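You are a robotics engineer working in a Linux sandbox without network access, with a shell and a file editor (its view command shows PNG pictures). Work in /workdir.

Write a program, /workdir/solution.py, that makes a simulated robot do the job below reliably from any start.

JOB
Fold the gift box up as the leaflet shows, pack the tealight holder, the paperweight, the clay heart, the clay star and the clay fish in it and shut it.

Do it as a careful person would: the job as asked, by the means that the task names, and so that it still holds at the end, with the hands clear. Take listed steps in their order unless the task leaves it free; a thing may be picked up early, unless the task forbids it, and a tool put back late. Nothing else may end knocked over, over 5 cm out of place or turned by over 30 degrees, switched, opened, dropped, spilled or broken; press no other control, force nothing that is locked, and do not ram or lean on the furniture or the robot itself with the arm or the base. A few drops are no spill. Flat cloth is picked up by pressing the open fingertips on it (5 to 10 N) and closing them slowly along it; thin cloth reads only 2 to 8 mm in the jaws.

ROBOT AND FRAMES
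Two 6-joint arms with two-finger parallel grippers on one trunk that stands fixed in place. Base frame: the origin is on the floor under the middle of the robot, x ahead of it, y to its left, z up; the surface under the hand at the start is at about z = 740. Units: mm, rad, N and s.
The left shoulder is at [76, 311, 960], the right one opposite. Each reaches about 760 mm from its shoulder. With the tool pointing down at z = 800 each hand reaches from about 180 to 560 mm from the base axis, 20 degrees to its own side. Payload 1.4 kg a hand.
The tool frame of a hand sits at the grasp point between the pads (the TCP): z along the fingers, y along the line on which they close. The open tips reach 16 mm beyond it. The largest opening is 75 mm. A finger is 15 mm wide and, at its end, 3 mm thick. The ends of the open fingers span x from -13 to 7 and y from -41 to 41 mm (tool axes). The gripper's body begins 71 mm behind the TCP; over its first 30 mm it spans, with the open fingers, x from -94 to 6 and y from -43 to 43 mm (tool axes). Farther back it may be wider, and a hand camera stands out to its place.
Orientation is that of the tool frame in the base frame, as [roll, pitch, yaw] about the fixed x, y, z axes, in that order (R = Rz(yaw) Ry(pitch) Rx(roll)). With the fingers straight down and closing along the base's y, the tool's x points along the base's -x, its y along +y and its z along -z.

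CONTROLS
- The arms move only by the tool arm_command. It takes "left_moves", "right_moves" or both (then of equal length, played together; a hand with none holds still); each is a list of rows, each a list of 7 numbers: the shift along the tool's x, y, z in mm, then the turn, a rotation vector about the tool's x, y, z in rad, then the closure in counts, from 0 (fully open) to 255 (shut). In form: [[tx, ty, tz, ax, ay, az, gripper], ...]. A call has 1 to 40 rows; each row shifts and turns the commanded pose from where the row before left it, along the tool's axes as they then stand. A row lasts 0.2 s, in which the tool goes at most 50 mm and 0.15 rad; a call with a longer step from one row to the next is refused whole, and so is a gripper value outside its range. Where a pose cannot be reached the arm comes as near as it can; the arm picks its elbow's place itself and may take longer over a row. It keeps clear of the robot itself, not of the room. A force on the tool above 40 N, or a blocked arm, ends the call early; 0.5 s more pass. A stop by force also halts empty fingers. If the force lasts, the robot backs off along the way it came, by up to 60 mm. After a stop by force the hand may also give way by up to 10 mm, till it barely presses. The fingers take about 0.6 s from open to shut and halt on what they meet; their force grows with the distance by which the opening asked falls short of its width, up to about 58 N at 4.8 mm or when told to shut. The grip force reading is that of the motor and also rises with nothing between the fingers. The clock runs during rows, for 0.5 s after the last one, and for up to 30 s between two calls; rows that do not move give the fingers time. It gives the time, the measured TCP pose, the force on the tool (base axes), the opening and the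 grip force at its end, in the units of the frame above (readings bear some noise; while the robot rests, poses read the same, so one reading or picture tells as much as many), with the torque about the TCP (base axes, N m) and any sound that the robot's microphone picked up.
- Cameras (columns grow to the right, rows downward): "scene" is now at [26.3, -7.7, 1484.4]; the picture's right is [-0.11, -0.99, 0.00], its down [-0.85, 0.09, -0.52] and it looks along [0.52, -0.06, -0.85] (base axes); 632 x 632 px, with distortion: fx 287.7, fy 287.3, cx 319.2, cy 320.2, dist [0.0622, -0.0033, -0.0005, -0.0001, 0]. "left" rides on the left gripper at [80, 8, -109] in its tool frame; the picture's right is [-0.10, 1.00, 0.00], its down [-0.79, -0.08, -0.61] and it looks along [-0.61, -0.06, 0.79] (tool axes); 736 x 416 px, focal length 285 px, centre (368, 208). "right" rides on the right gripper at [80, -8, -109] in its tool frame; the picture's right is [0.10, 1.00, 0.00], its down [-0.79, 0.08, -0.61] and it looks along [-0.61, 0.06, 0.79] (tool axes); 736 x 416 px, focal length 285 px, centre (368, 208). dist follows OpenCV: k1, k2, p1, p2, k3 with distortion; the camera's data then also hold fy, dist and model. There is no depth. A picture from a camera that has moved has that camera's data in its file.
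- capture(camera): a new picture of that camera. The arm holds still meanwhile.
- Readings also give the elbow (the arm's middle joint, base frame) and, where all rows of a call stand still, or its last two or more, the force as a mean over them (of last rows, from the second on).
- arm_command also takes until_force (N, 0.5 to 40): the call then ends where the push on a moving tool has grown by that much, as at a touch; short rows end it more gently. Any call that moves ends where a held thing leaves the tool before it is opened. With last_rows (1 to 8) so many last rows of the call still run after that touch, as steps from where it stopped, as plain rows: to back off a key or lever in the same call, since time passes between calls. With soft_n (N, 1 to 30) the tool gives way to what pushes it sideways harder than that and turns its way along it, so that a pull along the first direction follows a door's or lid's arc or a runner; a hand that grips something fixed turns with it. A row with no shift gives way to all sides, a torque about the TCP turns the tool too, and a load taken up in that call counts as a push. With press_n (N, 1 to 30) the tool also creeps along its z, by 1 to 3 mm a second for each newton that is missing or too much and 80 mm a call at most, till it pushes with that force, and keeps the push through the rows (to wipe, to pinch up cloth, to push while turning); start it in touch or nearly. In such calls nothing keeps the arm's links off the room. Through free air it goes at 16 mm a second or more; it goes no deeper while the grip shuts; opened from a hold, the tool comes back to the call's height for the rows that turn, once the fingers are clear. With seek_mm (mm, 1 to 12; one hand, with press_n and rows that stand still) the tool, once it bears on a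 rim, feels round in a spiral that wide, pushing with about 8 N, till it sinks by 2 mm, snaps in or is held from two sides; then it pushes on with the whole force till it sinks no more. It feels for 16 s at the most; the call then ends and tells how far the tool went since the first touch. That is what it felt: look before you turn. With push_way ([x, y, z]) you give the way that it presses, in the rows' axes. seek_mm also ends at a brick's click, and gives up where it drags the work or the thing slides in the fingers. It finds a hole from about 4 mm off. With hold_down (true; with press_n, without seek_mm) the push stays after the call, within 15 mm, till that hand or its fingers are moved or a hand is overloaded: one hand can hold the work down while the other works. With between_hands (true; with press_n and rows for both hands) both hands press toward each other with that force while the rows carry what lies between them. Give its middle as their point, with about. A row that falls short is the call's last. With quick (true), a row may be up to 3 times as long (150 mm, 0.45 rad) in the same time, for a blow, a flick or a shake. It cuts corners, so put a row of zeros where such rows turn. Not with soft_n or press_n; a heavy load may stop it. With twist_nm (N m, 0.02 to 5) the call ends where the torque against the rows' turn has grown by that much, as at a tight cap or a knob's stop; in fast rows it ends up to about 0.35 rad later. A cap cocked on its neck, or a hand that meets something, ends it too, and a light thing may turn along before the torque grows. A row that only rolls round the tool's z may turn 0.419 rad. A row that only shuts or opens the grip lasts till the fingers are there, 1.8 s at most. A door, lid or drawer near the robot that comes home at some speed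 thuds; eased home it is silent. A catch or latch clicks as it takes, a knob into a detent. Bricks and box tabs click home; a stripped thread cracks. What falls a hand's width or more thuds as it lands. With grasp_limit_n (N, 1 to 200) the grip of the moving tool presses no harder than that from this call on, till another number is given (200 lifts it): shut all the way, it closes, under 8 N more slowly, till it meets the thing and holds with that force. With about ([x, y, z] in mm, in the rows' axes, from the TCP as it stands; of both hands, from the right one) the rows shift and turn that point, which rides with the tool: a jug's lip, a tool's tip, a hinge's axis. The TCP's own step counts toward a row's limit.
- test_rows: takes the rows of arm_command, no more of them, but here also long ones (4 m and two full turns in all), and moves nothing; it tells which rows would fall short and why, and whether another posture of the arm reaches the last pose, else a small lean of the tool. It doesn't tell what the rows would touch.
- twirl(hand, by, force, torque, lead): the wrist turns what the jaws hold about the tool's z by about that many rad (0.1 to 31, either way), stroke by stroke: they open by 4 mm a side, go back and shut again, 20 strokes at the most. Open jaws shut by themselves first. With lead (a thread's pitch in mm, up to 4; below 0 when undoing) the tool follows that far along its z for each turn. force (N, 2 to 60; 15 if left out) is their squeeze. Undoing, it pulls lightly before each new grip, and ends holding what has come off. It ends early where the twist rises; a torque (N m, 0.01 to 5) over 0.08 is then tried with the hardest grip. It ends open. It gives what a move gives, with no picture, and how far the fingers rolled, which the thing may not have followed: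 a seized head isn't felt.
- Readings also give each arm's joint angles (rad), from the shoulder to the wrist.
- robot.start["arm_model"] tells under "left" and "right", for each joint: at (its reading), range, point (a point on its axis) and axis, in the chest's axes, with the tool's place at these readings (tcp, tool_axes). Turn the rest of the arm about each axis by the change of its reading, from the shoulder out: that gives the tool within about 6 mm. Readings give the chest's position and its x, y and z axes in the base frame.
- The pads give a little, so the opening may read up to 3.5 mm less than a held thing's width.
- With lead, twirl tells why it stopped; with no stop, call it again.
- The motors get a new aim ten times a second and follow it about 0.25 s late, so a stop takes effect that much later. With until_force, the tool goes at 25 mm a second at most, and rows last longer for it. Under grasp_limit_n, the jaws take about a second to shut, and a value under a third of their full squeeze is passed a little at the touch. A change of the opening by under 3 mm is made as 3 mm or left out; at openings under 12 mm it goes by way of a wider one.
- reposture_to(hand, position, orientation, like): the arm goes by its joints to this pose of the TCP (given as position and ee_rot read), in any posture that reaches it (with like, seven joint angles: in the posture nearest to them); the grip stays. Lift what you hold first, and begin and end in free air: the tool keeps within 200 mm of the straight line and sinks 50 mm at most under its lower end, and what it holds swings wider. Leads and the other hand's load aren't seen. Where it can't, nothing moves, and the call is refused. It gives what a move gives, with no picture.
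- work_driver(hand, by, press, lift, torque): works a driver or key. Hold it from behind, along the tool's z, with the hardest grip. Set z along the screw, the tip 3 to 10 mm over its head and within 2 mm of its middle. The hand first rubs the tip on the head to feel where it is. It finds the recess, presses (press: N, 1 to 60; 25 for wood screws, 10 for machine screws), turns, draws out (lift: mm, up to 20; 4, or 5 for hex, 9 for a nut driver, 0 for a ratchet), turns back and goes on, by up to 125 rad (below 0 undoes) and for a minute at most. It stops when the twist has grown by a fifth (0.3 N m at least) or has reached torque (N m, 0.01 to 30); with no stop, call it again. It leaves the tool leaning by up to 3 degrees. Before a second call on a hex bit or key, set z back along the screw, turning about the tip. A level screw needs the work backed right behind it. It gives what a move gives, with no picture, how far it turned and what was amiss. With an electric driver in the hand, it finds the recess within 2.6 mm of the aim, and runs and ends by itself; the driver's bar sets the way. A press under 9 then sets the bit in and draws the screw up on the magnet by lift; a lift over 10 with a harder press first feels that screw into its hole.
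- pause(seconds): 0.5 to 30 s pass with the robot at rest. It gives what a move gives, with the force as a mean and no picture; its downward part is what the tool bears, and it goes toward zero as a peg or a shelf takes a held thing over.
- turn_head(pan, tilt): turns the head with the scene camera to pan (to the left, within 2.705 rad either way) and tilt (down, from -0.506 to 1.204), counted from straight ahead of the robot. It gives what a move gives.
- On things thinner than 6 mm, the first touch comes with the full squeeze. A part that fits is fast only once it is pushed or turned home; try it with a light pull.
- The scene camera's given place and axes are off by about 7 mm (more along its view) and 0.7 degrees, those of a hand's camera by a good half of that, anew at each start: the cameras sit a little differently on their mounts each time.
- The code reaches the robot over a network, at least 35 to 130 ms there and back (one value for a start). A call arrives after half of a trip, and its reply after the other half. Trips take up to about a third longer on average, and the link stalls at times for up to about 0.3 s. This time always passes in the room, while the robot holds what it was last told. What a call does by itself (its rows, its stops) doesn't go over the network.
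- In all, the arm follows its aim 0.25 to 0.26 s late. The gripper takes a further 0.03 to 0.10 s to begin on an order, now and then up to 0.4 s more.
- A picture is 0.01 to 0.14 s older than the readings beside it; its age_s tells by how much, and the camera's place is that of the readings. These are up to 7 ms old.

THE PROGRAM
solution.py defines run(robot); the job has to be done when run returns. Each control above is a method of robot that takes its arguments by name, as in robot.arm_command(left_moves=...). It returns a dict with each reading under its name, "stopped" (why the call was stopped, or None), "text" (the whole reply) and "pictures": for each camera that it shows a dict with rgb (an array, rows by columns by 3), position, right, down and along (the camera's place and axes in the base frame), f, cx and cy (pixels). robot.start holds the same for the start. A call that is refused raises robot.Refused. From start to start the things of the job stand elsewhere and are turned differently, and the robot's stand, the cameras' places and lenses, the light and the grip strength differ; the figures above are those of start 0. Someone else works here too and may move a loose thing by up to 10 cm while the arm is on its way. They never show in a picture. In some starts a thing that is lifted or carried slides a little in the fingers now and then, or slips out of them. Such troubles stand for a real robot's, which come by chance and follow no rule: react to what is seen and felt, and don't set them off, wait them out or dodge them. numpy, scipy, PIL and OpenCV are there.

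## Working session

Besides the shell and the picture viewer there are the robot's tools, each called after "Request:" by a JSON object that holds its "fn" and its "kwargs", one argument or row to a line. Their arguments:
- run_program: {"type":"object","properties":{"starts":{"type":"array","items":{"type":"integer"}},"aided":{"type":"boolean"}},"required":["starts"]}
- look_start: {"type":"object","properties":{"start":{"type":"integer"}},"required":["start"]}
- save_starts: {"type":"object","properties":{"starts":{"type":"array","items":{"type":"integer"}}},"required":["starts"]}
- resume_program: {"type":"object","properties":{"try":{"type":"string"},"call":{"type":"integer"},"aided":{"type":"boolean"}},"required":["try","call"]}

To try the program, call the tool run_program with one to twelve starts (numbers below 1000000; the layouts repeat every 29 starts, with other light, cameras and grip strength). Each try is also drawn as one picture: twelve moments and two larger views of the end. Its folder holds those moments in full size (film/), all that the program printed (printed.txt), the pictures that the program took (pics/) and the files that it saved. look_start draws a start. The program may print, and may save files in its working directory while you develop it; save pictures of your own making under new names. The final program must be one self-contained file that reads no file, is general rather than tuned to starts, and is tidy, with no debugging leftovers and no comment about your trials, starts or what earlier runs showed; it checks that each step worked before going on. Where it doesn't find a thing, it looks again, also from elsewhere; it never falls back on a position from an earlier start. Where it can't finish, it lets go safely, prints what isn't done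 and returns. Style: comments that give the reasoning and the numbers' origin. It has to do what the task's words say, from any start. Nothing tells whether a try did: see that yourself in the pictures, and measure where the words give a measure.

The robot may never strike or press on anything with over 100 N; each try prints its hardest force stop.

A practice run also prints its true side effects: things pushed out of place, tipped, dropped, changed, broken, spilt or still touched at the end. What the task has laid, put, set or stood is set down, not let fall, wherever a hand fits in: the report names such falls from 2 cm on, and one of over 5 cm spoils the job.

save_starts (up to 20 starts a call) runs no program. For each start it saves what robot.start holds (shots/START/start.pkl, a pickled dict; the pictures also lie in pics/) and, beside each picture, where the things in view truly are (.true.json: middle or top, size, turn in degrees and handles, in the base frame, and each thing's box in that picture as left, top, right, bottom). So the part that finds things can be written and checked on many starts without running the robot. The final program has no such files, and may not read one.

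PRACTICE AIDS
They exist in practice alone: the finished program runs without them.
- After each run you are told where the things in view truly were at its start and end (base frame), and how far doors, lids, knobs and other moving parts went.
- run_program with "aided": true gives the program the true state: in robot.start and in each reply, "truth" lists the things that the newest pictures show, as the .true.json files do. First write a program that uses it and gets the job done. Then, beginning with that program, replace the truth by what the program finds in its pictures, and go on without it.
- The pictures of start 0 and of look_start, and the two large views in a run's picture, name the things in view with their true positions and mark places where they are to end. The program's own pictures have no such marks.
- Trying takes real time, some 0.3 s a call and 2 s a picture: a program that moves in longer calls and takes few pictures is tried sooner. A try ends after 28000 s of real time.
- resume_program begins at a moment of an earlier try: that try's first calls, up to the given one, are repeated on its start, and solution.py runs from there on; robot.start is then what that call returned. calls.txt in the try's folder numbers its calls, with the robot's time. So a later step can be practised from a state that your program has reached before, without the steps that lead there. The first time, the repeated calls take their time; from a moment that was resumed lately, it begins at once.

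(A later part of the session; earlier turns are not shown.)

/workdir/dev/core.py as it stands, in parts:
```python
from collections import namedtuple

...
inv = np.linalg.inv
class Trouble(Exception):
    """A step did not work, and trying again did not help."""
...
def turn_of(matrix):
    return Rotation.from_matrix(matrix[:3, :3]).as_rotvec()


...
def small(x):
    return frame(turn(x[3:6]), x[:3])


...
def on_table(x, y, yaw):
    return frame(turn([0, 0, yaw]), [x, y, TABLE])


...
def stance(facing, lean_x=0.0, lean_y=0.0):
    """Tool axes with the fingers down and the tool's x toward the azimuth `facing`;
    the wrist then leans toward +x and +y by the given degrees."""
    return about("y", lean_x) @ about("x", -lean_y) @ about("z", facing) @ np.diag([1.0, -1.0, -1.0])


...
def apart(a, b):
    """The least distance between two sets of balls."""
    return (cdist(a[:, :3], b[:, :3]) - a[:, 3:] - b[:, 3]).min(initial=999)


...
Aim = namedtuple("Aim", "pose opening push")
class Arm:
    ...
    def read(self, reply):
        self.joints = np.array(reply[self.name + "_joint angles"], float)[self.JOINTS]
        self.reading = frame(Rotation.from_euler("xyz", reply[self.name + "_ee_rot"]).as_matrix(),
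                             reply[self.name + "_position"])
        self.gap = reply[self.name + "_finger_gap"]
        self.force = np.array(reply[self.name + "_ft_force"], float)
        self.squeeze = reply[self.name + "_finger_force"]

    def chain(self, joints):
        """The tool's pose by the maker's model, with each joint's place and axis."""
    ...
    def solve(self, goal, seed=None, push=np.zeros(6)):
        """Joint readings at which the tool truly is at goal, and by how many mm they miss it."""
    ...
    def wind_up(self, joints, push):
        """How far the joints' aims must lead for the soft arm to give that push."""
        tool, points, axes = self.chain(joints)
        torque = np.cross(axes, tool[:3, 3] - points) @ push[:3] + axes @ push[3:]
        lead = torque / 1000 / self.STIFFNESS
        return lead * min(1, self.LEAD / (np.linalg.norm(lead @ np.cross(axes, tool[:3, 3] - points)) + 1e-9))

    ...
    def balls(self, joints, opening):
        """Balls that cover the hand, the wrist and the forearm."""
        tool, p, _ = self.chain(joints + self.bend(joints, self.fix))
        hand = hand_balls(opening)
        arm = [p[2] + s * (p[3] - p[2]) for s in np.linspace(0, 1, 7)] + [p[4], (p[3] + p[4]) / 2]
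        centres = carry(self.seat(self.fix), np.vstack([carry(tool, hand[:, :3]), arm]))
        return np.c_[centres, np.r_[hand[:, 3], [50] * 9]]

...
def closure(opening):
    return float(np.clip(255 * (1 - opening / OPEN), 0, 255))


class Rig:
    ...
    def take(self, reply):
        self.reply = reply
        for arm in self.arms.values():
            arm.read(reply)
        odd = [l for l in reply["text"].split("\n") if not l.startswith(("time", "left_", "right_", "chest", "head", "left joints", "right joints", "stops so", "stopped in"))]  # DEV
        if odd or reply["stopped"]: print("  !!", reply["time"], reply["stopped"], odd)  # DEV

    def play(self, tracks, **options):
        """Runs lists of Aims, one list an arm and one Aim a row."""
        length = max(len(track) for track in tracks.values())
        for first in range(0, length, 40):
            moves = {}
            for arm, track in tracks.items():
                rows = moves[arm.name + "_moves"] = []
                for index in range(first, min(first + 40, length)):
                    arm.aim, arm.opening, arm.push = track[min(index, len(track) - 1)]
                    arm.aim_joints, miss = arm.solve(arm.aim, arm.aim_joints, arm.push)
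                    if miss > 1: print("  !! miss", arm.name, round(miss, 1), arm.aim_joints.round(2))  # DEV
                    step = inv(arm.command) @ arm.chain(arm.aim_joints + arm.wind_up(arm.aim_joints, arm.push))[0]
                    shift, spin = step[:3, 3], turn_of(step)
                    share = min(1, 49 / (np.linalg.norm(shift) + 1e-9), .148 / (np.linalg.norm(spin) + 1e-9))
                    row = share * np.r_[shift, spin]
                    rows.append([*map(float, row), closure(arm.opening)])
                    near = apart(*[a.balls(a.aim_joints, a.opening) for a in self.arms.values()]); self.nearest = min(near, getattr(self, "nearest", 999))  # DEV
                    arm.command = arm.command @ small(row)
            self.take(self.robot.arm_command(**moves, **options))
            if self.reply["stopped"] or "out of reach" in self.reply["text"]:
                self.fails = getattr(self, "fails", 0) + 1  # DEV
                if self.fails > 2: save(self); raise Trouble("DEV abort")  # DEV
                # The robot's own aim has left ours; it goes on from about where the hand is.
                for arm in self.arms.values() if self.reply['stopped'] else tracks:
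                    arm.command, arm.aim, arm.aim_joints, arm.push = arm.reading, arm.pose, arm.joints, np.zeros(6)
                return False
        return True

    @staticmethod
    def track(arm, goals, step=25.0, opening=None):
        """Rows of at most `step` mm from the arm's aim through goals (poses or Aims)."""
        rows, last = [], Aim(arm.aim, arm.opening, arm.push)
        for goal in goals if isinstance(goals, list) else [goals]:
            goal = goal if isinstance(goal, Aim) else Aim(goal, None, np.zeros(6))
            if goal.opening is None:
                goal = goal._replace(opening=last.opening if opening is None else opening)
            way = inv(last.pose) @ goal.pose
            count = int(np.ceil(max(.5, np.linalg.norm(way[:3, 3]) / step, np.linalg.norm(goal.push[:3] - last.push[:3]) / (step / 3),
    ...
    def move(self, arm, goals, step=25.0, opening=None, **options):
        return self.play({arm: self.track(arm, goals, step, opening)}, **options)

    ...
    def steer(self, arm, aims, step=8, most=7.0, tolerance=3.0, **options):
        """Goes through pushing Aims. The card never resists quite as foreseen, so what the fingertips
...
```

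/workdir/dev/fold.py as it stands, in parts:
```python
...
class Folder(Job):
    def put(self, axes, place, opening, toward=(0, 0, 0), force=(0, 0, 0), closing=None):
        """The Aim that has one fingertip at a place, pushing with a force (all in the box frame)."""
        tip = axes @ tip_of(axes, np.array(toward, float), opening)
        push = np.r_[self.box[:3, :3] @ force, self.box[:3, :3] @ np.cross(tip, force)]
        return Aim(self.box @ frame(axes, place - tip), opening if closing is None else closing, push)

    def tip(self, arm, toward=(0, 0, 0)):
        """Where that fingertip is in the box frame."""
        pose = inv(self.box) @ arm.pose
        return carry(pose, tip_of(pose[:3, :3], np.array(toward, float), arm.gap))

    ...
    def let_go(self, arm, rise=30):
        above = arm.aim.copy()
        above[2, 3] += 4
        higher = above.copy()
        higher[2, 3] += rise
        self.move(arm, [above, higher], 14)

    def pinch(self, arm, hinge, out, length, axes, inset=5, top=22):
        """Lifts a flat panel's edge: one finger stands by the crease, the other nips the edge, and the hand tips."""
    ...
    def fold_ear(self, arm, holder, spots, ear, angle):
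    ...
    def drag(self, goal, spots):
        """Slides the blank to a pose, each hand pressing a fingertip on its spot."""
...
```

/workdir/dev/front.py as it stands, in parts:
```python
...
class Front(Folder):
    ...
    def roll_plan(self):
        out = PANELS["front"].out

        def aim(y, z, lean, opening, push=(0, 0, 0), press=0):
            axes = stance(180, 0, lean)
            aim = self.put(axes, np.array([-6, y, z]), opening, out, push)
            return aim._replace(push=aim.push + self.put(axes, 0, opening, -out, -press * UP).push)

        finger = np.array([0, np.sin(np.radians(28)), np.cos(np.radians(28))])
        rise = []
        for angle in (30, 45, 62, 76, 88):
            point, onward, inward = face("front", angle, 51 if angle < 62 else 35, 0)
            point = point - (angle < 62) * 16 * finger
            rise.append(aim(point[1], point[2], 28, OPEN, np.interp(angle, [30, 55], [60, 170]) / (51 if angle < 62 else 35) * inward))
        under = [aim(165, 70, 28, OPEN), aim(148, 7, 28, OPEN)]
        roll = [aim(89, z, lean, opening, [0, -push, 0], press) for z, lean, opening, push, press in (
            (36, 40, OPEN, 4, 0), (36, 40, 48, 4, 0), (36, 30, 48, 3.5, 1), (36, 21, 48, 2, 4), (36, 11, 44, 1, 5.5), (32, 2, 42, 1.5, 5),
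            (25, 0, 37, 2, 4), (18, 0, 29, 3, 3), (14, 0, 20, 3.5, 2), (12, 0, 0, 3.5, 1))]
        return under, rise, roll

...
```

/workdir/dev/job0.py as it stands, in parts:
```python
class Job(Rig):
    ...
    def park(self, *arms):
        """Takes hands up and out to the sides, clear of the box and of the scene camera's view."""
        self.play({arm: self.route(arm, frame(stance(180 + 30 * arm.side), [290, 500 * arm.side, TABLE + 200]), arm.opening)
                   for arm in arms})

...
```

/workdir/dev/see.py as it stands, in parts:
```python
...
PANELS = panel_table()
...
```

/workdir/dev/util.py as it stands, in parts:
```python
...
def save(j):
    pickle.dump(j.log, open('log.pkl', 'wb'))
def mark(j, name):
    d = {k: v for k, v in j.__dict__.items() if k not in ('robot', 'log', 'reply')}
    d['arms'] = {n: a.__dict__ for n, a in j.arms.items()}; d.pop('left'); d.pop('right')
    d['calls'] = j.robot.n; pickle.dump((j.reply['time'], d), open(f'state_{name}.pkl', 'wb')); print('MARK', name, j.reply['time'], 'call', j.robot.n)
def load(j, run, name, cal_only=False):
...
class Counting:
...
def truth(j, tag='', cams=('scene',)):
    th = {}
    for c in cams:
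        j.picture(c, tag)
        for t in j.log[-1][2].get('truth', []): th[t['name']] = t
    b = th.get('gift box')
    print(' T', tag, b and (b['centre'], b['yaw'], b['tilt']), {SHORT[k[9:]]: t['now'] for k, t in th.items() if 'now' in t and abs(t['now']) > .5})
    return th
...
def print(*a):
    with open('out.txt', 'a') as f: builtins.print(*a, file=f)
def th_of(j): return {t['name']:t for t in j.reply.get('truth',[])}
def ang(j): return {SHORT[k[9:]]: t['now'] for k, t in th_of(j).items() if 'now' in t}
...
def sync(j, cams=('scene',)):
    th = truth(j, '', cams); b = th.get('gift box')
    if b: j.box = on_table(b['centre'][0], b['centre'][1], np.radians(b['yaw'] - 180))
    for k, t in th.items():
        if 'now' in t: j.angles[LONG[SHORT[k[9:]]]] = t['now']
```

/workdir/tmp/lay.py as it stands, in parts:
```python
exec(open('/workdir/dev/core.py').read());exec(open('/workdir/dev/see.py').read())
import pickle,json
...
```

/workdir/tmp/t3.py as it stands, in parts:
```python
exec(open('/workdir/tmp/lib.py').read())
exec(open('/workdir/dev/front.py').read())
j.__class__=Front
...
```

Request:
{"fn": "resume_program", "kwargs": {
  "try": "runs/047_start18",
  "call": 184,
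  "aided": true
}}

```text
start 18: the program ran to its end; ended at 512 s after 19 calls; force stops 0; side effects: none; picture: runs/048_start18/film.png
truly, at the start (base frame, mm): gift box middle [412.0, 99.0, 741.0], turned -178.0 degrees; tealight holder middle [312.0, -414.0, 749.0], turned 127.0 degrees; gift box inside top [412.0, 97.0, 743.0], turned -178.0 degrees; paperweight middle [535.0, -299.0, 749.0], turned -63.0 degrees; clay heart middle [388.0, 496.0, 748.0], turned 177.0 degrees; clay star middle [292.0, 346.0, 748.0], turned -171.0 degrees; clay fish middle [554.0, 331.0, 748.0], turned 111.0 degrees; gift box right lid wing middle [307.0, -127.0, 741.0], turned to 0.0 degrees (shut 90.0, open 0.0); gift box right back ear middle [294.0, -17.0, 741.0], turned to 0.0 degrees (shut 90.0, open 0.0); gift box lid middle [419.0, -121.0, 741.0], turned to 0.0 degrees (shut 90.0, open 0.0); gift box back wall middle [416.0, -14.0, 741.0], turned to -0.0 degrees (shut 90.0, open 0.0); gift box lid flap middle [422.0, -223.0, 741.0], turned to 0.0 degrees (shut 90.0, open 0.0); gift box right side middle [290.0, 95.0, 741.0], turned to 0.0 degrees (shut 90.0, open 0.0); gift box left lid wing middle [531.0, -120.0, 741.0], turned to 0.0 degrees (shut 90.0, open 0.0); gift box left back ear middle [538.0, -9.0, 741.0], turned to 0.0 degrees (shut 90.0, open 0.0); gift box left side middle [534.0, 102.0, 741.0], turned to 0.0 degrees (shut 90.0, open 0.0)
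truly, at the end (base frame, mm): gift box middle [406.0, 98.0, 741.0], turned -178.0 degrees; gift box inside top [406.0, 97.0, 743.0], turned -178.0 degrees; clay star middle [292.0, 346.0, 748.0], turned -171.0 degrees; clay fish middle [554.0, 331.0, 748.0], turned 111.0 degrees; gift box inner wall middle [403.0, 189.0, 795.0], turned to 31.3 degrees (shut 90.0, open 0.0); gift box back wall middle [411.0, -14.0, 741.0], turned to -0.0 degrees (shut 90.0, open 0.0); gift box wall top middle [402.0, 215.0, 784.0], turned to 78.2 degrees (shut 90.0, open 0.0); gift box front wall middle [402.0, 201.0, 762.0], turned to 51.3 degrees (shut 90.0, open 0.0); gift box right side middle [307.0, 95.0, 767.0], turned to 84.4 degrees (shut 90.0, open 0.0); gift box right back ear middle [311.0, -17.0, 767.0], turned to -2.4 degrees (shut 90.0, open 0.0); gift box right front ear middle [333.0, 181.0, 770.0], turned to 85.3 degrees (shut 90.0, open 0.0); gift box left front ear middle [471.0, 187.0, 768.0], turned to 85.7 degrees (shut 90.0, open 0.0); gift box left side middle [504.0, 102.0, 767.0], turned to 87.7 degrees (shut 90.0, open 0.0); gift box left back ear middle [515.0, -8.0, 767.0], turned to -12.8 degrees (shut 90.0, open 0.0); gift box lid middle [415.0, -121.0, 741.0], turned to 0.0 degrees (shut 90.0, open 0.0); gift box right lid wing middle [303.0, -128.0, 742.0], turned to 0.1 degrees (shut 90.0, open 0.0)
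truly, parts that move: gift box right lid wing turns from 90 (shut) to 0 (open) degrees: 0 at the start, 0 to 0.1 on the way, 0.1 at the end; gift box right back ear turns from 90 (shut) to 0 (open) degrees: 0 at the start, -2.5 to 0 on the way, -2.4 at the end; gift box lid turns from 90 (shut) to 0 (open) degrees: 0 at the start, -0.1 to 0 on the way, 0 at the end; gift box back wall turns from 90 (shut) to 0 (open) degrees: -0 at the start, -0 to 0.9 on the way, -0 at the end; gift box lid flap turns from 90 (shut) to 0 (open) degrees: 0 at the start, 0 to 0 on the way, 0 at the end; gift box right side turns from 90 (shut) to 0 (open) degrees: 0 at the start, 0 to 90.2 on the way, 84.4 at the end; gift box left lid wing turns from 90 (shut) to 0 (open) degrees: 0 at the start, 0 to 0 on the way, 0 at the end; gift box left back ear turns from 90 (shut) to 0 (open) degrees: 0 at the start, -12.8 to 0 on the way, -12.8 at the end
```

```bash
cd /workdir && dev/o
```

```text
13:43
   s [-5.1 60.3 60.1] miss [-0.5 -1.9  2.3] F [ 0. -4.  0.] 75.0 0.1 fw=90.8 top=68.9 iw=10.5 ffe=97.9 nfe=107.0 fs=85.6 ns=83.6 
   s [-5.1 70.6 51.4] miss [-2.8 -0.  -1.8] F [-0.1 -4.2  0.4] 48.1 1.5 fw=90.6 top=68.4 iw=10.5 ffe=97.2 nfe=104.1 fs=85.7 ns=84.0 
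   s [-5.1 68.2 48. ] miss [-2.8  0.1 -1.9] F [-0.3 -3.8 -1. ] 48.1 1.0 fw=90.8 top=68.4 iw=10.9 ffe=97.5 nfe=104.4 fs=85.7 ns=84.1 
   s [-5.1 66.6 44.6] miss [-1.8 -0.7  1.8] F [-0.5 -2.4 -4.3] 48.0 0.3 fw=90.7 top=78.4 iw=16.2 ffe=96.9 nfe=102.2 fs=87.6 ns=88.1 
   s [-5.1 67.4 40.2] miss [ 1.2 -2.4  5.7] F [-0.7 -1.4 -5.3] 43.9 0.5 fw=87.5 top=96.6 iw=18.4 ffe=89.8 nfe=89.9 fs=89.9 ns=89.9 
   s [-5.1 67.4 40.2] miss [ 1.4 -2.3  5.3] F [-0.8 -1.4 -3.9] 43.9 0.3 fw=87.5 top=96.6 iw=18.4 ffe=89.8 nfe=89.8 fs=90.0 ns=90.0 
   s [-5.1 68.  32.7] miss [ 1.3 -2.3 -1. ] F [-0.7 -1.8 -2.6] 41.2 0.6 fw=87.8 top=97.2 iw=24.1 ffe=90.1 nfe=90.1 fs=90.1 ns=90.1 
   s [-5.1 70.5 25. ] miss [ 1.2 -1.2 -7.2] F [-0.6 -2.7 -2. ] 37.9 3.8 fw=88.1 top=97.7 iw=27.7 ffe=90.2 nfe=90.2 fs=90.2 ns=90.2 
   s [-5.1 70.5 25. ] miss [ 1.2 -1.  -7. ] F [-0.3 -3.  -4.1] 37.9 3.8 fw=88.2 top=97.7 iw=27.9 ffe=90.3 nfe=90.3 fs=90.2 ns=90.2 
   s [-5.1 70.5 25. ] miss [ 1.4 -1.8 -4.2] F [-0.1 -3.3 -6.1] 34.9 7.2 fw=88.7 top=97.9 iw=34.1 ffe=90.3 nfe=90.3 fs=90.3 ns=90.2 
   s [-5.1 74.5 18. ] miss [ 1.1 -0.7 -9.4] F [ 0.1 -4.1 -5.2] 28.6 4.2 fw=89.1 top=98.0 iw=43.2 ffe=90.3 nfe=90.3 fs=90.3 ns=90.2 
  !! 506.4 stopped in row 2 (left hand): the held thing left the tool; the commanded pose is now the measured one []
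 T rolled ([407.0, 97.0, 742.0], -178.0, 0) {'top': 97.8, 'iw': 59.3, 'fw': 89.6, 'nfe': 89.9, 'ffe': 90.0, 'ns': 90.2, 'nbe': -2.4, 'fs': 90.3, 'fbe': -12.8}
MARK rolled 506.4 call 198
shut [-5.  86.5 29.2] 17.6 32.6 fw=88.8 top=95.7 iw=64.2 ffe=89.6 nfe=89.6 fs=90.3 ns=90.1 [408.0, 91.0, 742.0]
34.4
right_joint angles: [0.766, 0.689, 0.0, 1.908, -0.077, 1.274, -0.318]
right_elbow: [195.0, -170.0, 1164.1]
left joints allow a turn about the tool's z of: [2.443, -1.745]
chest position: [0.0, 0.0, 960.1]
chest axes: [[1.0, 0.0, 0.0], [0.0, 1.0, 0.0], [0.0, 0.0, 1.0]]
head pan, tilt: [0.0, 1.0]
open [-4.5 94.9 29.6] 35.5 0.0 fw=88.1 top=96.0 iw=40.2 ffe=89.5 nfe=89.5 fs=90.2 ns=90.0 [408.0, 95.0, 742.0]
 T  ([406.0, 98.0, 741.0], -178.0, 0) {'iw': 31.3, 'top': 78.2, 'fw': 51.3, 'ns': 84.4, 'nbe': -2.4, 'nfe': 85.3, 'ffe': 85.7, 'fs': 87.7, 'fbe': -12.8}
MARK front 511.6 call 203
```

```bash
cd /workdir && tail -12 runs/048_start18/calls.txt | cut -c1-260; python - <<'E'
import pickle
log=pickle.load(open('runs/048_start18/log.pkl','rb'))
for c,t,r in log: print(c,t,r['time'],r['right_ft_force'],r['right_position'],r['left_ft_force'])
log=pickle.load(open('runs/047_start18/log.pkl','rb'))
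for c,t,r in log: print(c,t,r['time'],r['right_ft_force'],r['right_position'],r['left_ft_force'])
E
```

```text
192 501.6 s arm_command
193 502.6 s arm_command
194 503.8 s arm_command
195 504.8 s arm_command
196 506.4 s arm_command
197 506.4 s capture
198 506.5 s capture
199 508.1 s arm_command
200 509.5 s arm_command
201 511.6 s arm_command
202 511.6 s capture
203 511.7 s captureTraceback (most recent call last):
  File "<stdin>", line 3, in <module>
KeyError: 'time'
```

```bash
cd /workdir && python - <<'E'
import pickle
for run in('048','047'):
  log=pickle.load(open(f'runs/{run}_start18/log.pkl','rb'))
  for c,t,r in log: print(c,t,r['state']['right'][1][:3,3],r['state']['right'][0],[k for k in r if 'force' in k], r['text'][:0])
print(log[-1][2].keys())
E
```

```text
left rolled [376.4  53.8 769.9] [ 0.766  0.689  1.908 -0.091  1.272 -0.318] [] 
right rolled [376.4  53.8 769.9] [ 0.766  0.689  1.908 -0.091  1.272 -0.318] [] 
left  [374.4  51.2 768.2] [ 0.766  0.689  1.908 -0.077  1.276 -0.318] [] 
right  [374.4  51.2 768.2] [ 0.766  0.689  1.908 -0.077  1.276 -0.318] [] 
left risen [370.7  48.2 761.7] [ 0.768  0.7    1.909 -0.066  1.278 -0.316] [] 
right risen [370.7  48.2 761.7] [ 0.768  0.7    1.909 -0.066  1.278 -0.316] [] 
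left rolled [370.7  46.7 761.8] [ 0.766  0.698  1.909 -0.059  1.283 -0.316] [] 
right rolled [370.7  46.7 761.8] [ 0.766  0.698  1.909 -0.059  1.283 -0.316] [] 
left  [370.6  46.7 761.8] [ 0.766  0.698  1.909 -0.061  1.283 -0.318] [] 
right  [370.6  46.7 761.8] [ 0.766  0.698  1.909 -0.061  1.283 -0.318] [] 
dict_keys(['stopped', 'text', 'taken', 'truth', 'pictures', 'state'])
```

```bash
cd /workdir && python - <<'E'
s=open('dev/core.py').read()
a=s.index("    def play(self, tracks, **options):")
b=s.index("    @staticmethod\n    def track")
s=s[:a]+'''    def play(self, tracks, carrying=False, **options):
        """Runs lists of Aims, one list an arm and one Aim a row. Returns whether all rows ran."""
        length = max(len(track) for track in tracks.values())
        first = 0
        while first < length:
            moves = {}
            for arm, track in tracks.items():
                rows = moves[arm.name + "_moves"] = []
                for index in range(first, min(first + 40, length)):
                    arm.aim, arm.opening, arm.push = track[min(index, len(track) - 1)]
                    arm.aim_joints, miss = arm.solve(arm.aim, arm.aim_joints, arm.push)
                    if miss > 1: print("  !! miss", arm.name, round(miss, 1), arm.aim_joints.round(2))  # DEV
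                    step = inv(arm.command) @ arm.chain(arm.aim_joints + arm.wind_up(arm.aim_joints, arm.push))[0]
                    shift, spin = step[:3, 3], turn_of(step)
                    share = min(1, 49 / (np.linalg.norm(shift) + 1e-9), .148 / (np.linalg.norm(spin) + 1e-9))
                    row = share * np.r_[shift, spin]
                    rows.append([*map(float, row), closure(arm.opening)])
                    near = apart(*[a.balls(a.aim_joints, a.opening) for a in self.arms.values()]); self.nearest = min(near, getattr(self, "nearest", 999))  # DEV
                    arm.command = arm.command @ small(row)
            self.take(self.robot.arm_command(**moves, **options))
            stopped = self.reply["stopped"] or ""
            if not stopped and "out of reach" not in self.reply["text"]:
                first += 40
                continue
            self.fails = getattr(self, "fails", 0) + 1  # DEV
            if self.fails > 4: save(self); raise Trouble("DEV abort")  # DEV
            # The robot's own aims have left ours: after a stop, those of both hands are where the hands are.
            wanted = {arm: Aim(arm.aim, arm.opening, arm.push) for arm in self.arms.values()}
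            for arm in self.arms.values() if stopped else tracks:
                arm.command, arm.aim, arm.aim_joints, arm.push = arm.reading, arm.pose, arm.joints, np.zeros(6)
            if carrying or "left the tool" not in stopped:
                return False
            # Card that yields between the jaws counts as a lost load, so the pushes are built up again.
            first += int(re.search(r"row (\\d+)", stopped).group(1))
            wanted.update({arm: track[min(first, len(track)) - 1] for arm, track in tracks.items()})
            if not self.play({arm: self.track(arm, aim, 9) for arm, aim in wanted.items()}, **options):
                return False
        return True

'''+s[b:]
s=s.replace("from collections import namedtuple","import re\nfrom collections import namedtuple")
open('dev/core.py','w').write(s)
s=open('dev/front.py').read()
s=s.replace("(25, 0, 37, 2, 4), (18, 0, 29, 3, 3), (14, 0, 20, 3.5, 2), (12, 0, 0, 3.5, 1))]","(25, 0, 38, 1, 7), (16, 0, 33, 1, 7), (6, 0, 33, 1, 6), (6, 0, 33, 2, 2))]")
open('dev/front.py','w').write(s)
E
cat > dev/e18.py <<'E'
def run(robot):
    j=Front(Counting(robot));L,R=j.left,j.right;load(j,'047','risen');j.loud=('fw','top','iw','ffe','nfe','fs','ns')
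    def s(tag): print(tag,j.tip(L,(0,1,0)),L.gap,L.squeeze,' '.join(f'{k}={ang(j).get(k)}' for k in j.loud),th_of(j).get('gift box',{}).get('centre'))
    under,rise,roll=j.roll_plan()
    j.steer(L,roll,5,most=4,grasp_limit_n=200);truth(j,'rolled',('left','right'));mark(j,'rolled')
    for g in (28,24,20,16,12,8,0):
        j.move(L,[j.put(stance(180,0,0),np.array([-6,89,6]),max(g,10),(0,1,0),[0,-2,0],g)]*2,5);s('shut')
    j.move(L,[Aim(L.aim,35,np.zeros(6))]*3,5);s('open')
    j.let_go(L,60);sync(j,('left','right'));mark(j,'front')
    save(j)
E
dev/mk.sh core.py see.py job0.py fold.py front.py util.py e18.py
```

```text
(no output)
```

Request:
{"fn": "resume_program", "kwargs": {
  "try": "runs/047_start18",
  "call": 184,
  "aided": true
}}

```text
start 18: the program ran to its end; ended at 527 s after 28 calls; force stops 0; side effects: gift is still touched; picture: runs/049_start18/film.png
truly, at the start (base frame, mm): gift box middle [412.0, 99.0, 741.0], turned -178.0 degrees; tealight holder middle [312.0, -414.0, 749.0], turned 127.0 degrees; gift box inside top [412.0, 97.0, 743.0], turned -178.0 degrees; paperweight middle [535.0, -299.0, 749.0], turned -63.0 degrees; clay heart middle [388.0, 496.0, 748.0], turned 177.0 degrees; clay star middle [292.0, 346.0, 748.0], turned -171.0 degrees; clay fish middle [554.0, 331.0, 748.0], turned 111.0 degrees; gift box right lid wing middle [307.0, -127.0, 741.0], turned to 0.0 degrees (shut 90.0, open 0.0); gift box right back ear middle [294.0, -17.0, 741.0], turned to 0.0 degrees (shut 90.0, open 0.0); gift box lid middle [419.0, -121.0, 741.0], turned to 0.0 degrees (shut 90.0, open 0.0); gift box back wall middle [416.0, -14.0, 741.0], turned to -0.0 degrees (shut 90.0, open 0.0); gift box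 lid flap middle [422.0, -223.0, 741.0], turned to 0.0 degrees (shut 90.0, open 0.0); gift box right side middle [290.0, 95.0, 741.0], turned to 0.0 degrees (shut 90.0, open 0.0); gift box left lid wing middle [531.0, -120.0, 741.0], turned to 0.0 degrees (shut 90.0, open 0.0); gift box left back ear middle [538.0, -9.0, 741.0], turned to 0.0 degrees (shut 90.0, open 0.0); gift box left side middle [534.0, 102.0, 741.0], turned to 0.0 degrees (shut 90.0, open 0.0)
truly, at the end (base frame, mm): gift box middle [408.0, 94.0, 741.0], turned -178.0 degrees; gift box inside top [408.0, 93.0, 743.0], turned -178.0 degrees; clay star middle [292.0, 346.0, 748.0], turned -171.0 degrees; clay fish middle [554.0, 331.0, 748.0], turned 111.0 degrees; gift box wall top middle [405.0, 178.0, 793.0], turned to 82.0 degrees (shut 90.0, open 0.0); gift box inner wall middle [405.0, 174.0, 768.0], turned to 97.1 degrees (shut 90.0, open 0.0); gift box front wall middle [405.0, 181.0, 767.0], turned to 89.5 degrees (shut 90.0, open 0.0); gift box back wall middle [412.0, -18.0, 741.0], turned to 0.1 degrees (shut 90.0, open 0.0); gift box right front ear middle [337.0, 175.0, 768.0], turned to 89.6 degrees (shut 90.0, open 0.0); gift box right side middle [311.0, 91.0, 767.0], turned to 88.8 degrees (shut 90.0, open 0.0); gift box right back ear middle [313.0, -21.0, 767.0], turned to -2.4 degrees (shut 90.0, open 0.0); gift box left front ear middle [472.0, 180.0, 767.0], turned to 89.6 degrees (shut 90.0, open 0.0); gift box left side middle [505.0, 98.0, 767.0], turned to 89.3 degrees (shut 90.0, open 0.0); gift box left back ear middle [515.0, -13.0, 767.0], turned to -12.8 degrees (shut 90.0, open 0.0); gift box lid middle [415.0, -125.0, 742.0], turned to -0.1 degrees (shut 90.0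, open 0.0); gift box right lid wing middle [304.0, -132.0, 742.0], turned to 0.1 degrees (shut 90.0, open 0.0)
truly, parts that move: gift box right lid wing turns from 90 (shut) to 0 (open) degrees: 0 at the start, 0 to 0.1 on the way, 0.1 at the end; gift box right back ear turns from 90 (shut) to 0 (open) degrees: 0 at the start, -2.4 to 0 on the way, -2.4 at the end; gift box lid turns from 90 (shut) to 0 (open) degrees: 0 at the start, -0.1 to 0 on the way, -0.1 at the end; gift box back wall turns from 90 (shut) to 0 (open) degrees: -0 at the start, -0 to 0.1 on the way, 0.1 at the end; gift box lid flap turns from 90 (shut) to 0 (open) degrees: 0 at the start, 0 to 0 on the way, 0 at the end; gift box right side turns from 90 (shut) to 0 (open) degrees: 0 at the start, 0 to 90.1 on the way, 88.8 at the end; gift box left lid wing turns from 90 (shut) to 0 (open) degrees: 0 at the start, 0 to 0 on the way, 0 at the end; gift box left back ear turns from 90 (shut) to 0 (open) degrees: 0 at the start, -12.8 to 0 on the way, -12.8 at the end
```

```bash
cd /workdir && dev/o
```

```text
13:47
   s [-5.1 60.3 60.1] miss [-0.2 -2.1  2.1] F [ 0. -4.  0.] 75.0 0.1 fw=90.8 top=68.9 iw=10.5 ffe=97.9 nfe=107.0 fs=85.6 ns=83.6 
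   s [-5.1 70.6 51.4] miss [-1.7 -0.6 -1.4] F [-0.  -4.3  0.3] 48.4 1.9 fw=90.8 top=68.9 iw=10.5 ffe=97.9 nfe=106.5 fs=85.6 ns=83.7 
   s [-5.1 68.2 48. ] miss [-2.1 -0.4 -1.4] F [-0.2 -4.  -1.1] 48.1 1.1 fw=90.8 top=68.8 iw=11.8 ffe=97.9 nfe=106.6 fs=85.6 ns=83.9 
   s [-5.1 66.6 44.6] miss [-1.8 -1.3  1.2] F [-0.3 -2.7 -4.4] 48.1 0.4 fw=90.4 top=77.0 iw=17.2 ffe=97.0 nfe=105.8 fs=87.3 ns=88.0 
   s [-5.1 67.4 40.2] miss [ 0.6 -2.1  6.4] F [-0.5 -1.8 -5.6] 44.1 0.7 fw=88.9 top=96.1 iw=18.2 ffe=91.6 nfe=91.5 fs=90.0 ns=90.0 
   s [-5.1 67.4 40.2] miss [ 0.8 -2.4  5.5] F [-0.7 -1.7 -3.9] 44.2 0.6 fw=88.7 top=96.2 iw=17.9 ffe=91.2 nfe=91.2 fs=90.1 ns=90.1 
   s [-5.1 67.4 40.2] miss [ 0.8 -2.3  4.9] F [-0.8 -1.7 -2.5] 44.2 0.9 fw=88.6 top=96.2 iw=17.4 ffe=91.0 nfe=90.9 fs=90.1 ns=90.1 
   s [-5.1 68.  32.7] miss [ 0.7 -2.2 -1.4] F [-0.8 -2.2 -1.1] 41.4 1.3 fw=88.8 top=97.3 iw=22.5 ffe=90.8 nfe=90.7 fs=90.1 ns=90.1 
   s [-5.1 70.  25. ] miss [ 0.8 -1.5 -6.4] F [-0.7 -2.  -3.6] 38.7 1.0 fw=89.0 top=97.7 iw=27.9 ffe=90.6 nfe=90.5 fs=90.1 ns=90.1 
   s [-5.1 70.  25. ] miss [ 0.6 -2.2 -4.4] F [-0.5 -2.4 -5.5] 35.9 6.2 fw=89.4 top=98.0 iw=32.7 ffe=90.5 nfe=90.4 fs=90.1 ns=90.1 
   s [-5.1 72.5 16. ] miss [ 1.3 -0.7 -4.6] F [-0.4 -2.8 -6.8] 33.4 3.8 fw=89.8 top=98.3 iw=44.2 ffe=90.3 nfe=90.2 fs=90.1 ns=90.1 
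   s [-5.1 72.5  6. ] miss [ 1.7 -1.  -4.7] F [-0.2 -3.  -7.2] 33.3 2.5 fw=90.0 top=98.3 iw=51.1 ffe=90.0 nfe=89.8 fs=90.2 ns=90.1 
   s [-5.1 72.5  6. ] miss [ 1.9 -0.2 -3.8] F [ 0.1 -4.2 -4.6] 33.4 3.2 fw=90.2 top=98.3 iw=51.6 ffe=89.7 nfe=89.7 fs=90.2 ns=90.1 
 T rolled ([407.0, 96.0, 741.0], -178.0, 0) {'iw': 51.6, 'fw': 90.2, 'top': 98.3, 'nfe': 89.8, 'ffe': 89.8, 'ns': 90.1, 'nbe': -2.4, 'fs': 90.2, 'fbe': -12.8}
MARK rolled 506.8 call 199
  !! 508.4 stopped in row 3 (left hand): the held thing left the tool; the commanded pose is now the measured one []
shut [-6.3 88.9  9.7] 27.3 4.2 fw=90.3 top=98.1 iw=58.7 ffe=None nfe=89.8 fs=90.2 ns=90.1 [408.0, 95.0, 741.0]
shut [-6.2 88.9  9.8] 26.1 13.9 fw=90.0 top=97.1 iw=60.8 ffe=None nfe=89.6 fs=90.2 ns=90.1 [408.0, 95.0, 741.0]
shut [-6.5 88.9  9.7] 22.8 19.3 fw=88.8 top=90.6 iw=71.4 ffe=None nfe=89.5 fs=89.7 ns=89.6 [408.0, 95.0, 741.0]
shut [-6.3 88.7  9.6] 19.8 25.2 fw=88.7 top=83.1 iw=82.7 ffe=None nfe=89.5 fs=89.6 ns=88.9 [408.0, 95.0, 741.0]
shut [-6.2 88.3  9.9] 14.8 17.6 fw=89.2 top=73.3 iw=98.6 ffe=None nfe=89.5 fs=89.4 ns=88.3 [408.0, 95.0, 741.0]
shut [-6.2 87.8  9.9] 8.8 26.1 fw=89.9 top=70.9 iw=109.2 ffe=None nfe=89.6 fs=89.3 ns=88.4 [408.0, 94.0, 741.0]
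shut [-6.5 87.9  9.8] 8.8 25.2 fw=89.9 top=71.2 iw=109.0 ffe=None nfe=89.6 fs=89.3 ns=88.4 [408.0, 94.0, 741.0]
  !! 525.1 None ['heard: click, click']
open [-5.2 99.1  5.5] 34.8 0.1 fw=89.5 top=82.0 iw=97.1 ffe=None nfe=89.6 fs=89.3 ns=88.8 [408.0, 94.0, 741.0]
 T  ([408.0, 94.0, 741.0], -178.0, 0) {'top': 82.0, 'iw': 97.1, 'fw': 89.5, 'nfe': 89.6, 'ns': 88.8, 'nbe': -2.4, 'fs': 89.3, 'fbe': -12.8, 'ffe': 89.6}
MARK front 527.0 call 212
```

```bash
cd /workdir
cat > dev/e19.py <<'E'
def run(robot):
    j=Front(Counting(robot));L,R=j.left,j.right;load(j,'049','front');j.let_go(R);j.park(L,R);sync(j)
    j.drag(on_table(385,55,0),{L:(0,10),R:(0,-200)});sync(j)
    for ear in ('near back ear','far back ear'):
        j.fold_ear(R,L,[(0,45),(-30,45),(30,45)],ear,152);sync(j,('right',))
    j.park(R);sync(j);mark(j,'ears')
    for name,lx in (('near wing',0),('far wing',5)):
        P=PANELS[name];j.pinch(R,P.hinge,P.out,42.8,stance(270,lx,0));sync(j,('right',))
    P=PANELS['flap'];j.pinch(R,P.hinge,P.out,43.4,stance(180,0,0));sync(j,('right',))
    j.park(R);sync(j);mark(j,'pinched')
    save(j)
E
dev/mk.sh core.py see.py job0.py fold.py front.py util.py e19.py
```

```text
(no output)
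```

Request:
{"fn": "resume_program", "kwargs": {
  "try": "runs/049_start18",
  "call": 212,
  "aided": true
}}

```text
start 18: the program crashed; ended at 665 s after 42 calls; force stops 0; side effects: gift lid is still touched; picture: runs/050_start18/film.png
truly, at the start (base frame, mm): gift box middle [412.0, 99.0, 741.0], turned -178.0 degrees; tealight holder middle [312.0, -414.0, 749.0], turned 127.0 degrees; gift box inside top [412.0, 97.0, 743.0], turned -178.0 degrees; paperweight middle [535.0, -299.0, 749.0], turned -63.0 degrees; clay heart middle [388.0, 496.0, 748.0], turned 177.0 degrees; clay star middle [292.0, 346.0, 748.0], turned -171.0 degrees; clay fish middle [554.0, 331.0, 748.0], turned 111.0 degrees; gift box right lid wing middle [307.0, -127.0, 741.0], turned to 0.0 degrees (shut 90.0, open 0.0); gift box right back ear middle [294.0, -17.0, 741.0], turned to 0.0 degrees (shut 90.0, open 0.0); gift box lid middle [419.0, -121.0, 741.0], turned to 0.0 degrees (shut 90.0, open 0.0); gift box back wall middle [416.0, -14.0, 741.0], turned to -0.0 degrees (shut 90.0, open 0.0); gift box lid flap middle [422.0, -223.0, 741.0], turned to 0.0 degrees (shut 90.0, open 0.0); gift box right side middle [290.0, 95.0, 741.0], turned to 0.0 degrees (shut 90.0, open 0.0); gift box left lid wing middle [531.0, -120.0, 741.0], turned to 0.0 degrees (shut 90.0, open 0.0); gift box left back ear middle [538.0, -9.0, 741.0], turned to 0.0 degrees (shut 90.0, open 0.0); gift box left side middle [534.0, 102.0, 741.0], turned to 0.0 degrees (shut 90.0, open 0.0)
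truly, at the end (base frame, mm): gift box middle [367.0, 58.0, 742.0], turned 174.0 degrees; gift box inside top [367.0, 57.0, 743.0], turned 174.0 degrees; paperweight middle [535.0, -299.0, 749.0], turned -63.0 degrees; clay heart middle [388.0, 496.0, 748.0], turned 177.0 degrees; clay star middle [292.0, 346.0, 748.0], turned -171.0 degrees; clay fish middle [554.0, 331.0, 748.0], turned 111.0 degrees; gift box right lid wing middle [232.0, -150.0, 742.0], turned to 0.3 degrees (shut 90.0, open 0.0); gift box lid middle [343.0, -160.0, 741.0], turned to 0.0 degrees (shut 90.0, open 0.0); gift box lid flap middle [332.0, -261.0, 742.0], turned to 0.2 degrees (shut 90.0, open 0.0); gift box right back ear middle [287.0, -28.0, 767.0], turned to 65.1 degrees (shut 90.0, open 0.0); gift box back wall middle [355.0, -53.0, 742.0], turned to -0.1 degrees (shut 90.0, open 0.0); gift box left lid wing middle [454.0, -175.0, 742.0], turned to 0.1 degrees (shut 90.0, open 0.0); gift box left back ear middle [428.0, -46.0, 768.0], turned to 60.6 degrees (shut 90.0, open 0.0); gift box right side middle [272.0, 69.0, 767.0], turned to 90.4 degrees (shut 90.0, open 0.0); gift box left side middle [464.0, 48.0, 767.0], turned to 88.7 degrees (shut 90.0, open 0.0); gift box inner wall middle [376.0, 138.0, 768.0], turned to 97.0 degrees (shut 90.0, open 0.0)
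truly, parts that move: gift box right lid wing turns from 90 (shut) to 0 (open) degrees: 0 at the start, 0 to 0.3 on the way, 0.3 at the end; gift box right back ear turns from 90 (shut) to 0 (open) degrees: 0 at the start, -2.4 to 110.5 on the way, 65.1 at the end; gift box lid turns from 90 (shut) to 0 (open) degrees: 0 at the start, -0.2 to 0.2 on the way, 0 at the end; gift box back wall turns from 90 (shut) to 0 (open) degrees: -0 at the start, -1.1 to 0.1 on the way, -0.1 at the end; gift box lid flap turns from 90 (shut) to 0 (open) degrees: 0 at the start, 0 to 0.2 on the way, 0.2 at the end; gift box right side turns from 90 (shut) to 0 (open) degrees: 0 at the start, 0 to 90.4 on the way, 90.4 at the end; gift box left lid wing turns from 90 (shut) to 0 (open) degrees: 0 at the start, 0 to 0.2 on the way, 0.1 at the end; gift box left back ear turns from 90 (shut) to 0 (open) degrees: 0 at the start, -14.2 to 110.1 on the way, 60.6 at the end
Traceback (most recent call last):
  File "solution.py", line 1047, in run
    P=PANELS[name];j.pinch(R,P.hinge,P.out,42.8,stance(270,lx,0));sync(j,('right',))
                   ~~~~~~~^^^^^^^^^^^^^^^^^^^^^^^^^^^^^^^^^^^^^^^
  File "solution.py", line 766, in pinch
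    self.play({arm: [aim(level, max(g, nip), 26, closing=g) for g in (nip + 4, nip, nip - 4, *[nip - 14] * 4)]}, grasp_limit_n=14)
    ~~~~~~~~~^^^^^^^^^^^^^^^^^^^^^^^^^^^^^^^^^^^^^^^^^^^^^^^^^^^^^^^^^^^^^^^^^^^^^^^^^^^^^^^^^^^^^^^^^^^^^^^^^^^^^^^^^^^^^^^^^^^^^
  File "solution.py", line 270, in play
    if self.fails > 4: save(self); raise Trouble("DEV abort")  # DEV
                                   ^^^^^^^^^^^^^^^^^^^^^^^^^^
<run_path>.Trouble: DEV abort
```

```bash
cd /workdir && dev/o | cut -c1-230
```

```text
13:54
 T  ([407.0, 94.0, 741.0], -178.0, 0) {'nfe': 89.6, 'top': 82.0, 'fw': 89.5, 'iw': 97.1, 'ffe': 89.6, 'ns': 88.8}
 t  552.6 ([384.0, 61.0, 741.0], -179.0, 0) {'iw': 97.1, 'fw': 89.5, 'top': 82.0, 'fs': 89.3, 'ffe': 89.6, 'ns': 88.8, 'nfe': 89.6}
[array([3. , 2.2, 0. ]), array([ 6.3, 11.2,  0. ])]
 t  554.6 ([385.0, 63.0, 741.0], -179.0, 0) {'iw': 97.1, 'fw': 89.5, 'top': 82.0, 'fs': 89.3, 'ffe': 89.6, 'ns': 88.8, 'nfe': 89.6}
[array([-1. , -5.3,  0. ]), array([6. , 5.8, 0. ])]
 t  556.2 ([386.0, 64.0, 741.0], -179.0, 0) {'iw': 97.1, 'fw': 89.5, 'top': 82.0, 'fs': 89.3, 'ffe': 89.6, 'ns': 88.8, 'nfe': 89.6}
[array([ 0.3, -0.7,  0. ]), array([4.8, 6. , 0. ])]
 t  557.5 ([386.0, 64.0, 741.0], -179.0, 0) {'iw': 97.1, 'fw': 89.5, 'top': 82.0, 'fs': 89.3, 'ffe': 89.6, 'ns': 88.8, 'nfe': 89.6}
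[array([-0.4, -2.8,  0. ]), array([4.7, 5.5, 0. ])]
 t  558.4 ([386.0, 64.0, 741.0], -179.0, 0) {'iw': 97.1, 'fw': 89.5, 'top': 82.1, 'fs': 89.3, 'ffe': 89.6, 'ns': 88.8, 'nfe': 89.6}
 T  ([386.0, 64.0, 742.0], -179.0, 0) {'top': 82.1, 'nfe': 89.6, 'fw': 89.5, 'iw': 97.1, 'ffe': 89.6}
near back ear (np.float64(0.19013015180842294), (180, 0, 30))
brace -7 (30, 45) (-30, 0, 10, array([ 15.,  -5.,   8., 146.,  39.]))
 t  588.4 ([385.0, 64.0, 741.0], -179.0, 0) {'nbe': 25.7, 'ffe': 89.6, 'iw': 97.0, 'fw': 89.5, 'top': 82.1, 'fs': 89.3, 'nfe': 89.9}
2.5
  !! 593.2 None ['right hand out of reach, approached as far as the arm can: row 21 (row 21: the arm would meet the other arm; short by 3.0 mm and 0.07 rad)']
 t  593.2 ([385.0, 64.0, 741.0], -180.0, 0) {'nbe': 109.6, 'ffe': 89.6, 'iw': 97.0, 'fw': 89.5, 'top': 82.1, 'fs': 89.3, 'ns': 88.5, 'nfe': 89.9}
  !! 599.6 None ['right hand out of reach, approached as far as the arm can: row 1 (row 1: the arm would meet the other arm; short by 4.0 mm and 0.105 rad)']
 t  599.6 ([385.0, 64.0, 741.0], -180.0, 0) {'nbe': 109.8, 'ffe': 89.6, 'iw': 97.0, 'fw': 89.5, 'top': 82.1, 'fs': 89.3, 'ns': 88.6, 'nfe': 89.9}
 T  ([375.0, 56.0, 743.0], -179.0, 1) {'nbe': 110.5, 'bw': -1.1, 'ns': 90.4, 'iw': 97.0, 'top': 82.1, 'fbe': -12.7, 'fs': 89.3, 'fw': 89.5}
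far back ear (np.float64(0.3335729910363112), (0, 10, 0))
brace -13 (-30, 45) (-60, -18, 20, array([-7.,  7., 15., 99., 42.]))
 t  624.2 ([370.0, 60.0, 741.0], 180.0, 0) {'fbe': -14.2, 'iw': 97.0, 'fw': 89.5, 'top': 82.1, 'ns': 90.4, 'fs': 88.5, 'nbe': 65.1}
3.4
 t  634.5 ([365.0, 58.0, 743.0], 173.0, 1) {'fbe': 106.3, 'iw': 97.0, 'fw': 89.5, 'top': 82.1, 'bw': -1.1, 'ns': 90.4, 'fs': 88.4, 'nbe': 65.1}
 t  644.5 ([368.0, 59.0, 741.0], 174.0, 0) {'iw': 97.0, 'fbe': 60.6, 'fw': 89.5, 'top': 82.2, 'ns': 90.4, 'fs': 88.7, 'nbe': 65.1}
 T  ([368.0, 59.0, 741.0], 174.0, 0) {'fbe': 60.6, 'fs': 88.7, 'nbe': 65.1, 'ffe': 89.9, 'top': 82.2, 'iw': 97.0}
 T  ([368.0, 59.0, 741.0], 174.0, 0) {'top': 82.2, 'fw': 89.5, 'iw': 97.0, 'ffe': 89.9}
MARK ears 657.1 call 251
  !! 661.3 stopped in row 18 (right hand): the arm was blocked (arm near the robot's body); the commanded pose is now the measured one []
  !! 663.7 None ["right hand out of reach, approached as far as the arm can: row 9 (row 9: the arm would meet the robot's body; short by 4.0 mm and 0.017 rad)"]
  !! 665.0 None ["right hand out of reach, approached as far as the arm can: row 1 (row 1: the arm would meet the robot's body; short by 38.0 mm and 0.14 rad)"]
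                   ~~~~~~~^^^^^^^^^^^^^^^^^^^^^^^^^^^^^^^^^^^^^^^
  File "solution.py", line 766, in pinch
    self.play({arm: [aim(level, max(g, nip), 26, closing=g) for g in (nip + 4, nip, nip - 4, *[nip - 14] * 4)]}, grasp_limit_n=14)
    ~~~~~~~~~^^^^^^^^^^^^^^^^^^^^^^^^^^^^^^^^^^^^^^^^^^^^^^^^^^^^^^^^^^^^^^^^^^^^^^^^^^^^^^^^^^^^^^^^^^^^^^^^^^^^^^^^^^^^^^^^^^^^^
  File "solution.py", line 270, in play
    if self.fails > 4: save(self); raise Trouble("DEV abort")  # DEV
                                   ^^^^^^^^^^^^^^^^^^^^^^^^^^
<run_path>.Trouble: DEV abort
```

```bash
cd /workdir && cat tmp/lay.py tmp/lib.py; ls tmp; python - <<'E'
import json,glob
print(json.load(open(glob.glob('shots/4/pics/*scene.true.json')[0])))
E
```

```text
exec(open('/workdir/dev/core.py').read());exec(open('/workdir/dev/see.py').read())
import pickle,json
ims=[];c=4.5
xs,ys=np.arange(900,80,-c),np.arange(600,-620,-c)
for n in range(29):
    s=pickle.load(open(f'/workdir/shots/{n}/start.pkl','rb'));v=View(s['pictures']['scene'])
    im=np.nan_to_num(table_map(v,s['pictures']['scene']['rgb'].astype(np.float32),xs,ys)).astype(np.uint8).copy()
    px=lambda p:(int((600-p[1])/c),int((900-p[0])/c))
    for p in carry(on_table(420,80,0),OUTLINE): im[px(p)[::-1]]=(255,255,0)
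    for t in json.load(open(f'/workdir/shots/{n}/pics/000_scene.true.json'))['things']:
        if not t['name'].startswith('gift'): cv2.circle(im,px(t['centre']),6,(255,0,255),1)
    cv2.putText(im,str(n),(3,14),0,.5,(255,0,0),2);ims.append(im)
ims.append(ims[0]*0)
cv2.imwrite('/workdir/tmp/m.png',np.vstack([np.hstack(ims[i:i+6]) for i in range(0,30,6)])[:,:,::-1])
for f in ('core','see','job0','fold'): exec(open(f'/workdir/dev/{f}.py').read())
import pickle,glob
np.set_printoptions(precision=2,suppress=True,linewidth=200)
class Fake:
    def __init__(s,n=18): s.start=pickle.load(open(f'/workdir/shots/{n}/start.pkl','rb'))
j=Folder(Fake());L,R=j.left,j.right;j.box=on_table(412,99,np.radians(2))
ba.py
cal.pkl
cal1.py
cal2.py
cam.py
f1.py
hand.py
lay.py
leaf.png
leaf2.png
lib.py
m.png
m0.png
m1.png
m2.png
reach.py
rect.py
st.py
summ.py
t1.py
t2.py
t3.py
tip.py
tip2.py
w.py
{'time_s': 0.0, 'things': [{'name': 'gift box', 'centre': [480.0, 117.0, 741.0], 'size': [193.0, 173.0, 3.0], 'yaw': -157.0, 'tilt': 0, 'foot_top_z': [740.0, 743.0], 'box': [270, 257, 340, 329]}, {'name': 'tealight holder', 'centre': [457.0, -325.0, 749.0], 'size': [55.0, 55.0, 19.0], 'yaw': -98.0, 'tilt': 0, 'foot_top_z': [740.0, 759.0], 'box': [461, 305, 486, 326]}, {'name': 'gift box inside', 'top': [480.0, 116.0, 743.0], 'size': [166.0, 136.0], 'yaw': -157.0}, {'name': 'paperweight', 'centre': [730.0, -304.0, 749.0], 'size': [49.0, 49.0, 18.0], 'yaw': -57.0, 'tilt': 0, 'foot_top_z': [740.0, 758.0]}, {'name': 'clay heart', 'centre': [419.0, 468.0, 748.0], 'size': [51.0, 43.0, 16.0], 'yaw': -175.0, 'tilt': 0, 'foot_top_z': [740.0, 756.0], 'box': [167, 283, 186, 302]}, {'name': 'clay star', 'centre': [625.0, 493.0, 748.0], 'size': [52.0, 50.0, 16.0], 'yaw': -19.0, 'tilt': 0, 'foot_top_z': [740.0, 756.0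], 'box': [183, 225, 203, 243]}, {'name': 'clay fish', 'centre': [490.0, 379.0, 748.0], 'size': [67.0, 33.0, 16.0], 'yaw': -22.0, 'tilt': 0, 'foot_top_z': [740.0, 756.0], 'box': [205, 263, 228, 285]}, {'name': 'gift box right side', 'centre': [367.0, 69.0, 741.0], 'moves': 'turns', 'axis': [-0.4, 0.92, 0.0], 'pivot': [391.0, 79.0, 741.0], 'now': 0.0, 'shut_open': [90.0, 0.0], 'box': [285, 316, 351, 346]}, {'name': 'gift box right back ear', 'centre': [412.0, -34.0, 741.0], 'handles': [[424.0, -52.0, 741.0]], 'moves': 'turns', 'axis': [-0.92, -0.4, 0.0], 'pivot': [400.0, -8.0, 741.0], 'now': 0.0, 'shut_open': [90.0, 0.0], 'box': [348, 313, 365, 329]}, {'name': 'gift box right front ear', 'centre': [323.0, 172.0, 741.0], 'handles': [[318.0, 195.0, 741.0]], 'moves': 'turns', 'axis': [0.92, 0.4, 0.0], 'pivot': [334.0, 145.0, 741.0], 'now': -0.0, 'shut_open': [90.0, 0.0], 'box': [262, 329, 288, 349]}, {'name': 'gift box right lid wing', 'centre': [465.0, -131.0, 741.0], 'handles': [[456.0, -148.0, 741.0]], 'moves': 'turns', 'axis': [-0.4, 0.92, 0.0], 'pivot': [482.0, -121.0, 741.0], 'now': 0.0, 'shut_open': [90.0, 0.0], 'box': [412, 294, 420, 311]}, {'name': 'gift box back wall', 'centre': [524.0, 14.0, 741.0], 'moves': 'turns', 'axis': [-0.92, -0.4, 0.0], 'pivot': [514.0, 38.0, 741.0], 'now': -0.0, 'shut_open': [90.0, 0.0], 'box': [328, 254, 354, 313]}, {'name': 'gift box lid', 'centre': [566.0, -84.0, 741.0], 'moves': 'turns', 'axis': [-0.92, -0.4, 0.0], 'pivot': [534.0, -9.0, 741.0], 'now': 0.0, 'shut_open': [90.0, 0.0], 'box': [346, 257, 421, 295]}, {'name': 'gift box front wall', 'centre': [435.0, 220.0, 741.0], 'moves': 'turns', 'axis': [0.92, 0.4, 0.0], 'pivot': [445.0, 197.0, 741.0], 'now': -0.0, 'shut_open': [90.0, 0.0], 'box': [252, 269, 284, 333]}, {'name': 'gift box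 wall top', 'centre': [424.0, 247.0, 741.0], 'moves': 'turns', 'axis': [0.92, 0.4, 0.0], 'pivot': [425.0, 244.0, 741.0], 'now': -0.0, 'shut_open': [90.0, 0.0], 'box': [250, 274, 264, 333]}, {'name': 'gift box inner wall', 'centre': [413.0, 273.0, 741.0], 'handles': [[406.0, 289.0, 741.0]], 'moves': 'turns', 'axis': [0.92, 0.4, 0.0], 'pivot': [423.0, 250.0, 741.0], 'now': -0.0, 'shut_open': [90.0, 0.0], 'box': [233, 275, 262, 336]}]}
```

```bash
cd /workdir && python tmp/lay.py
```

```text
(no output)
```

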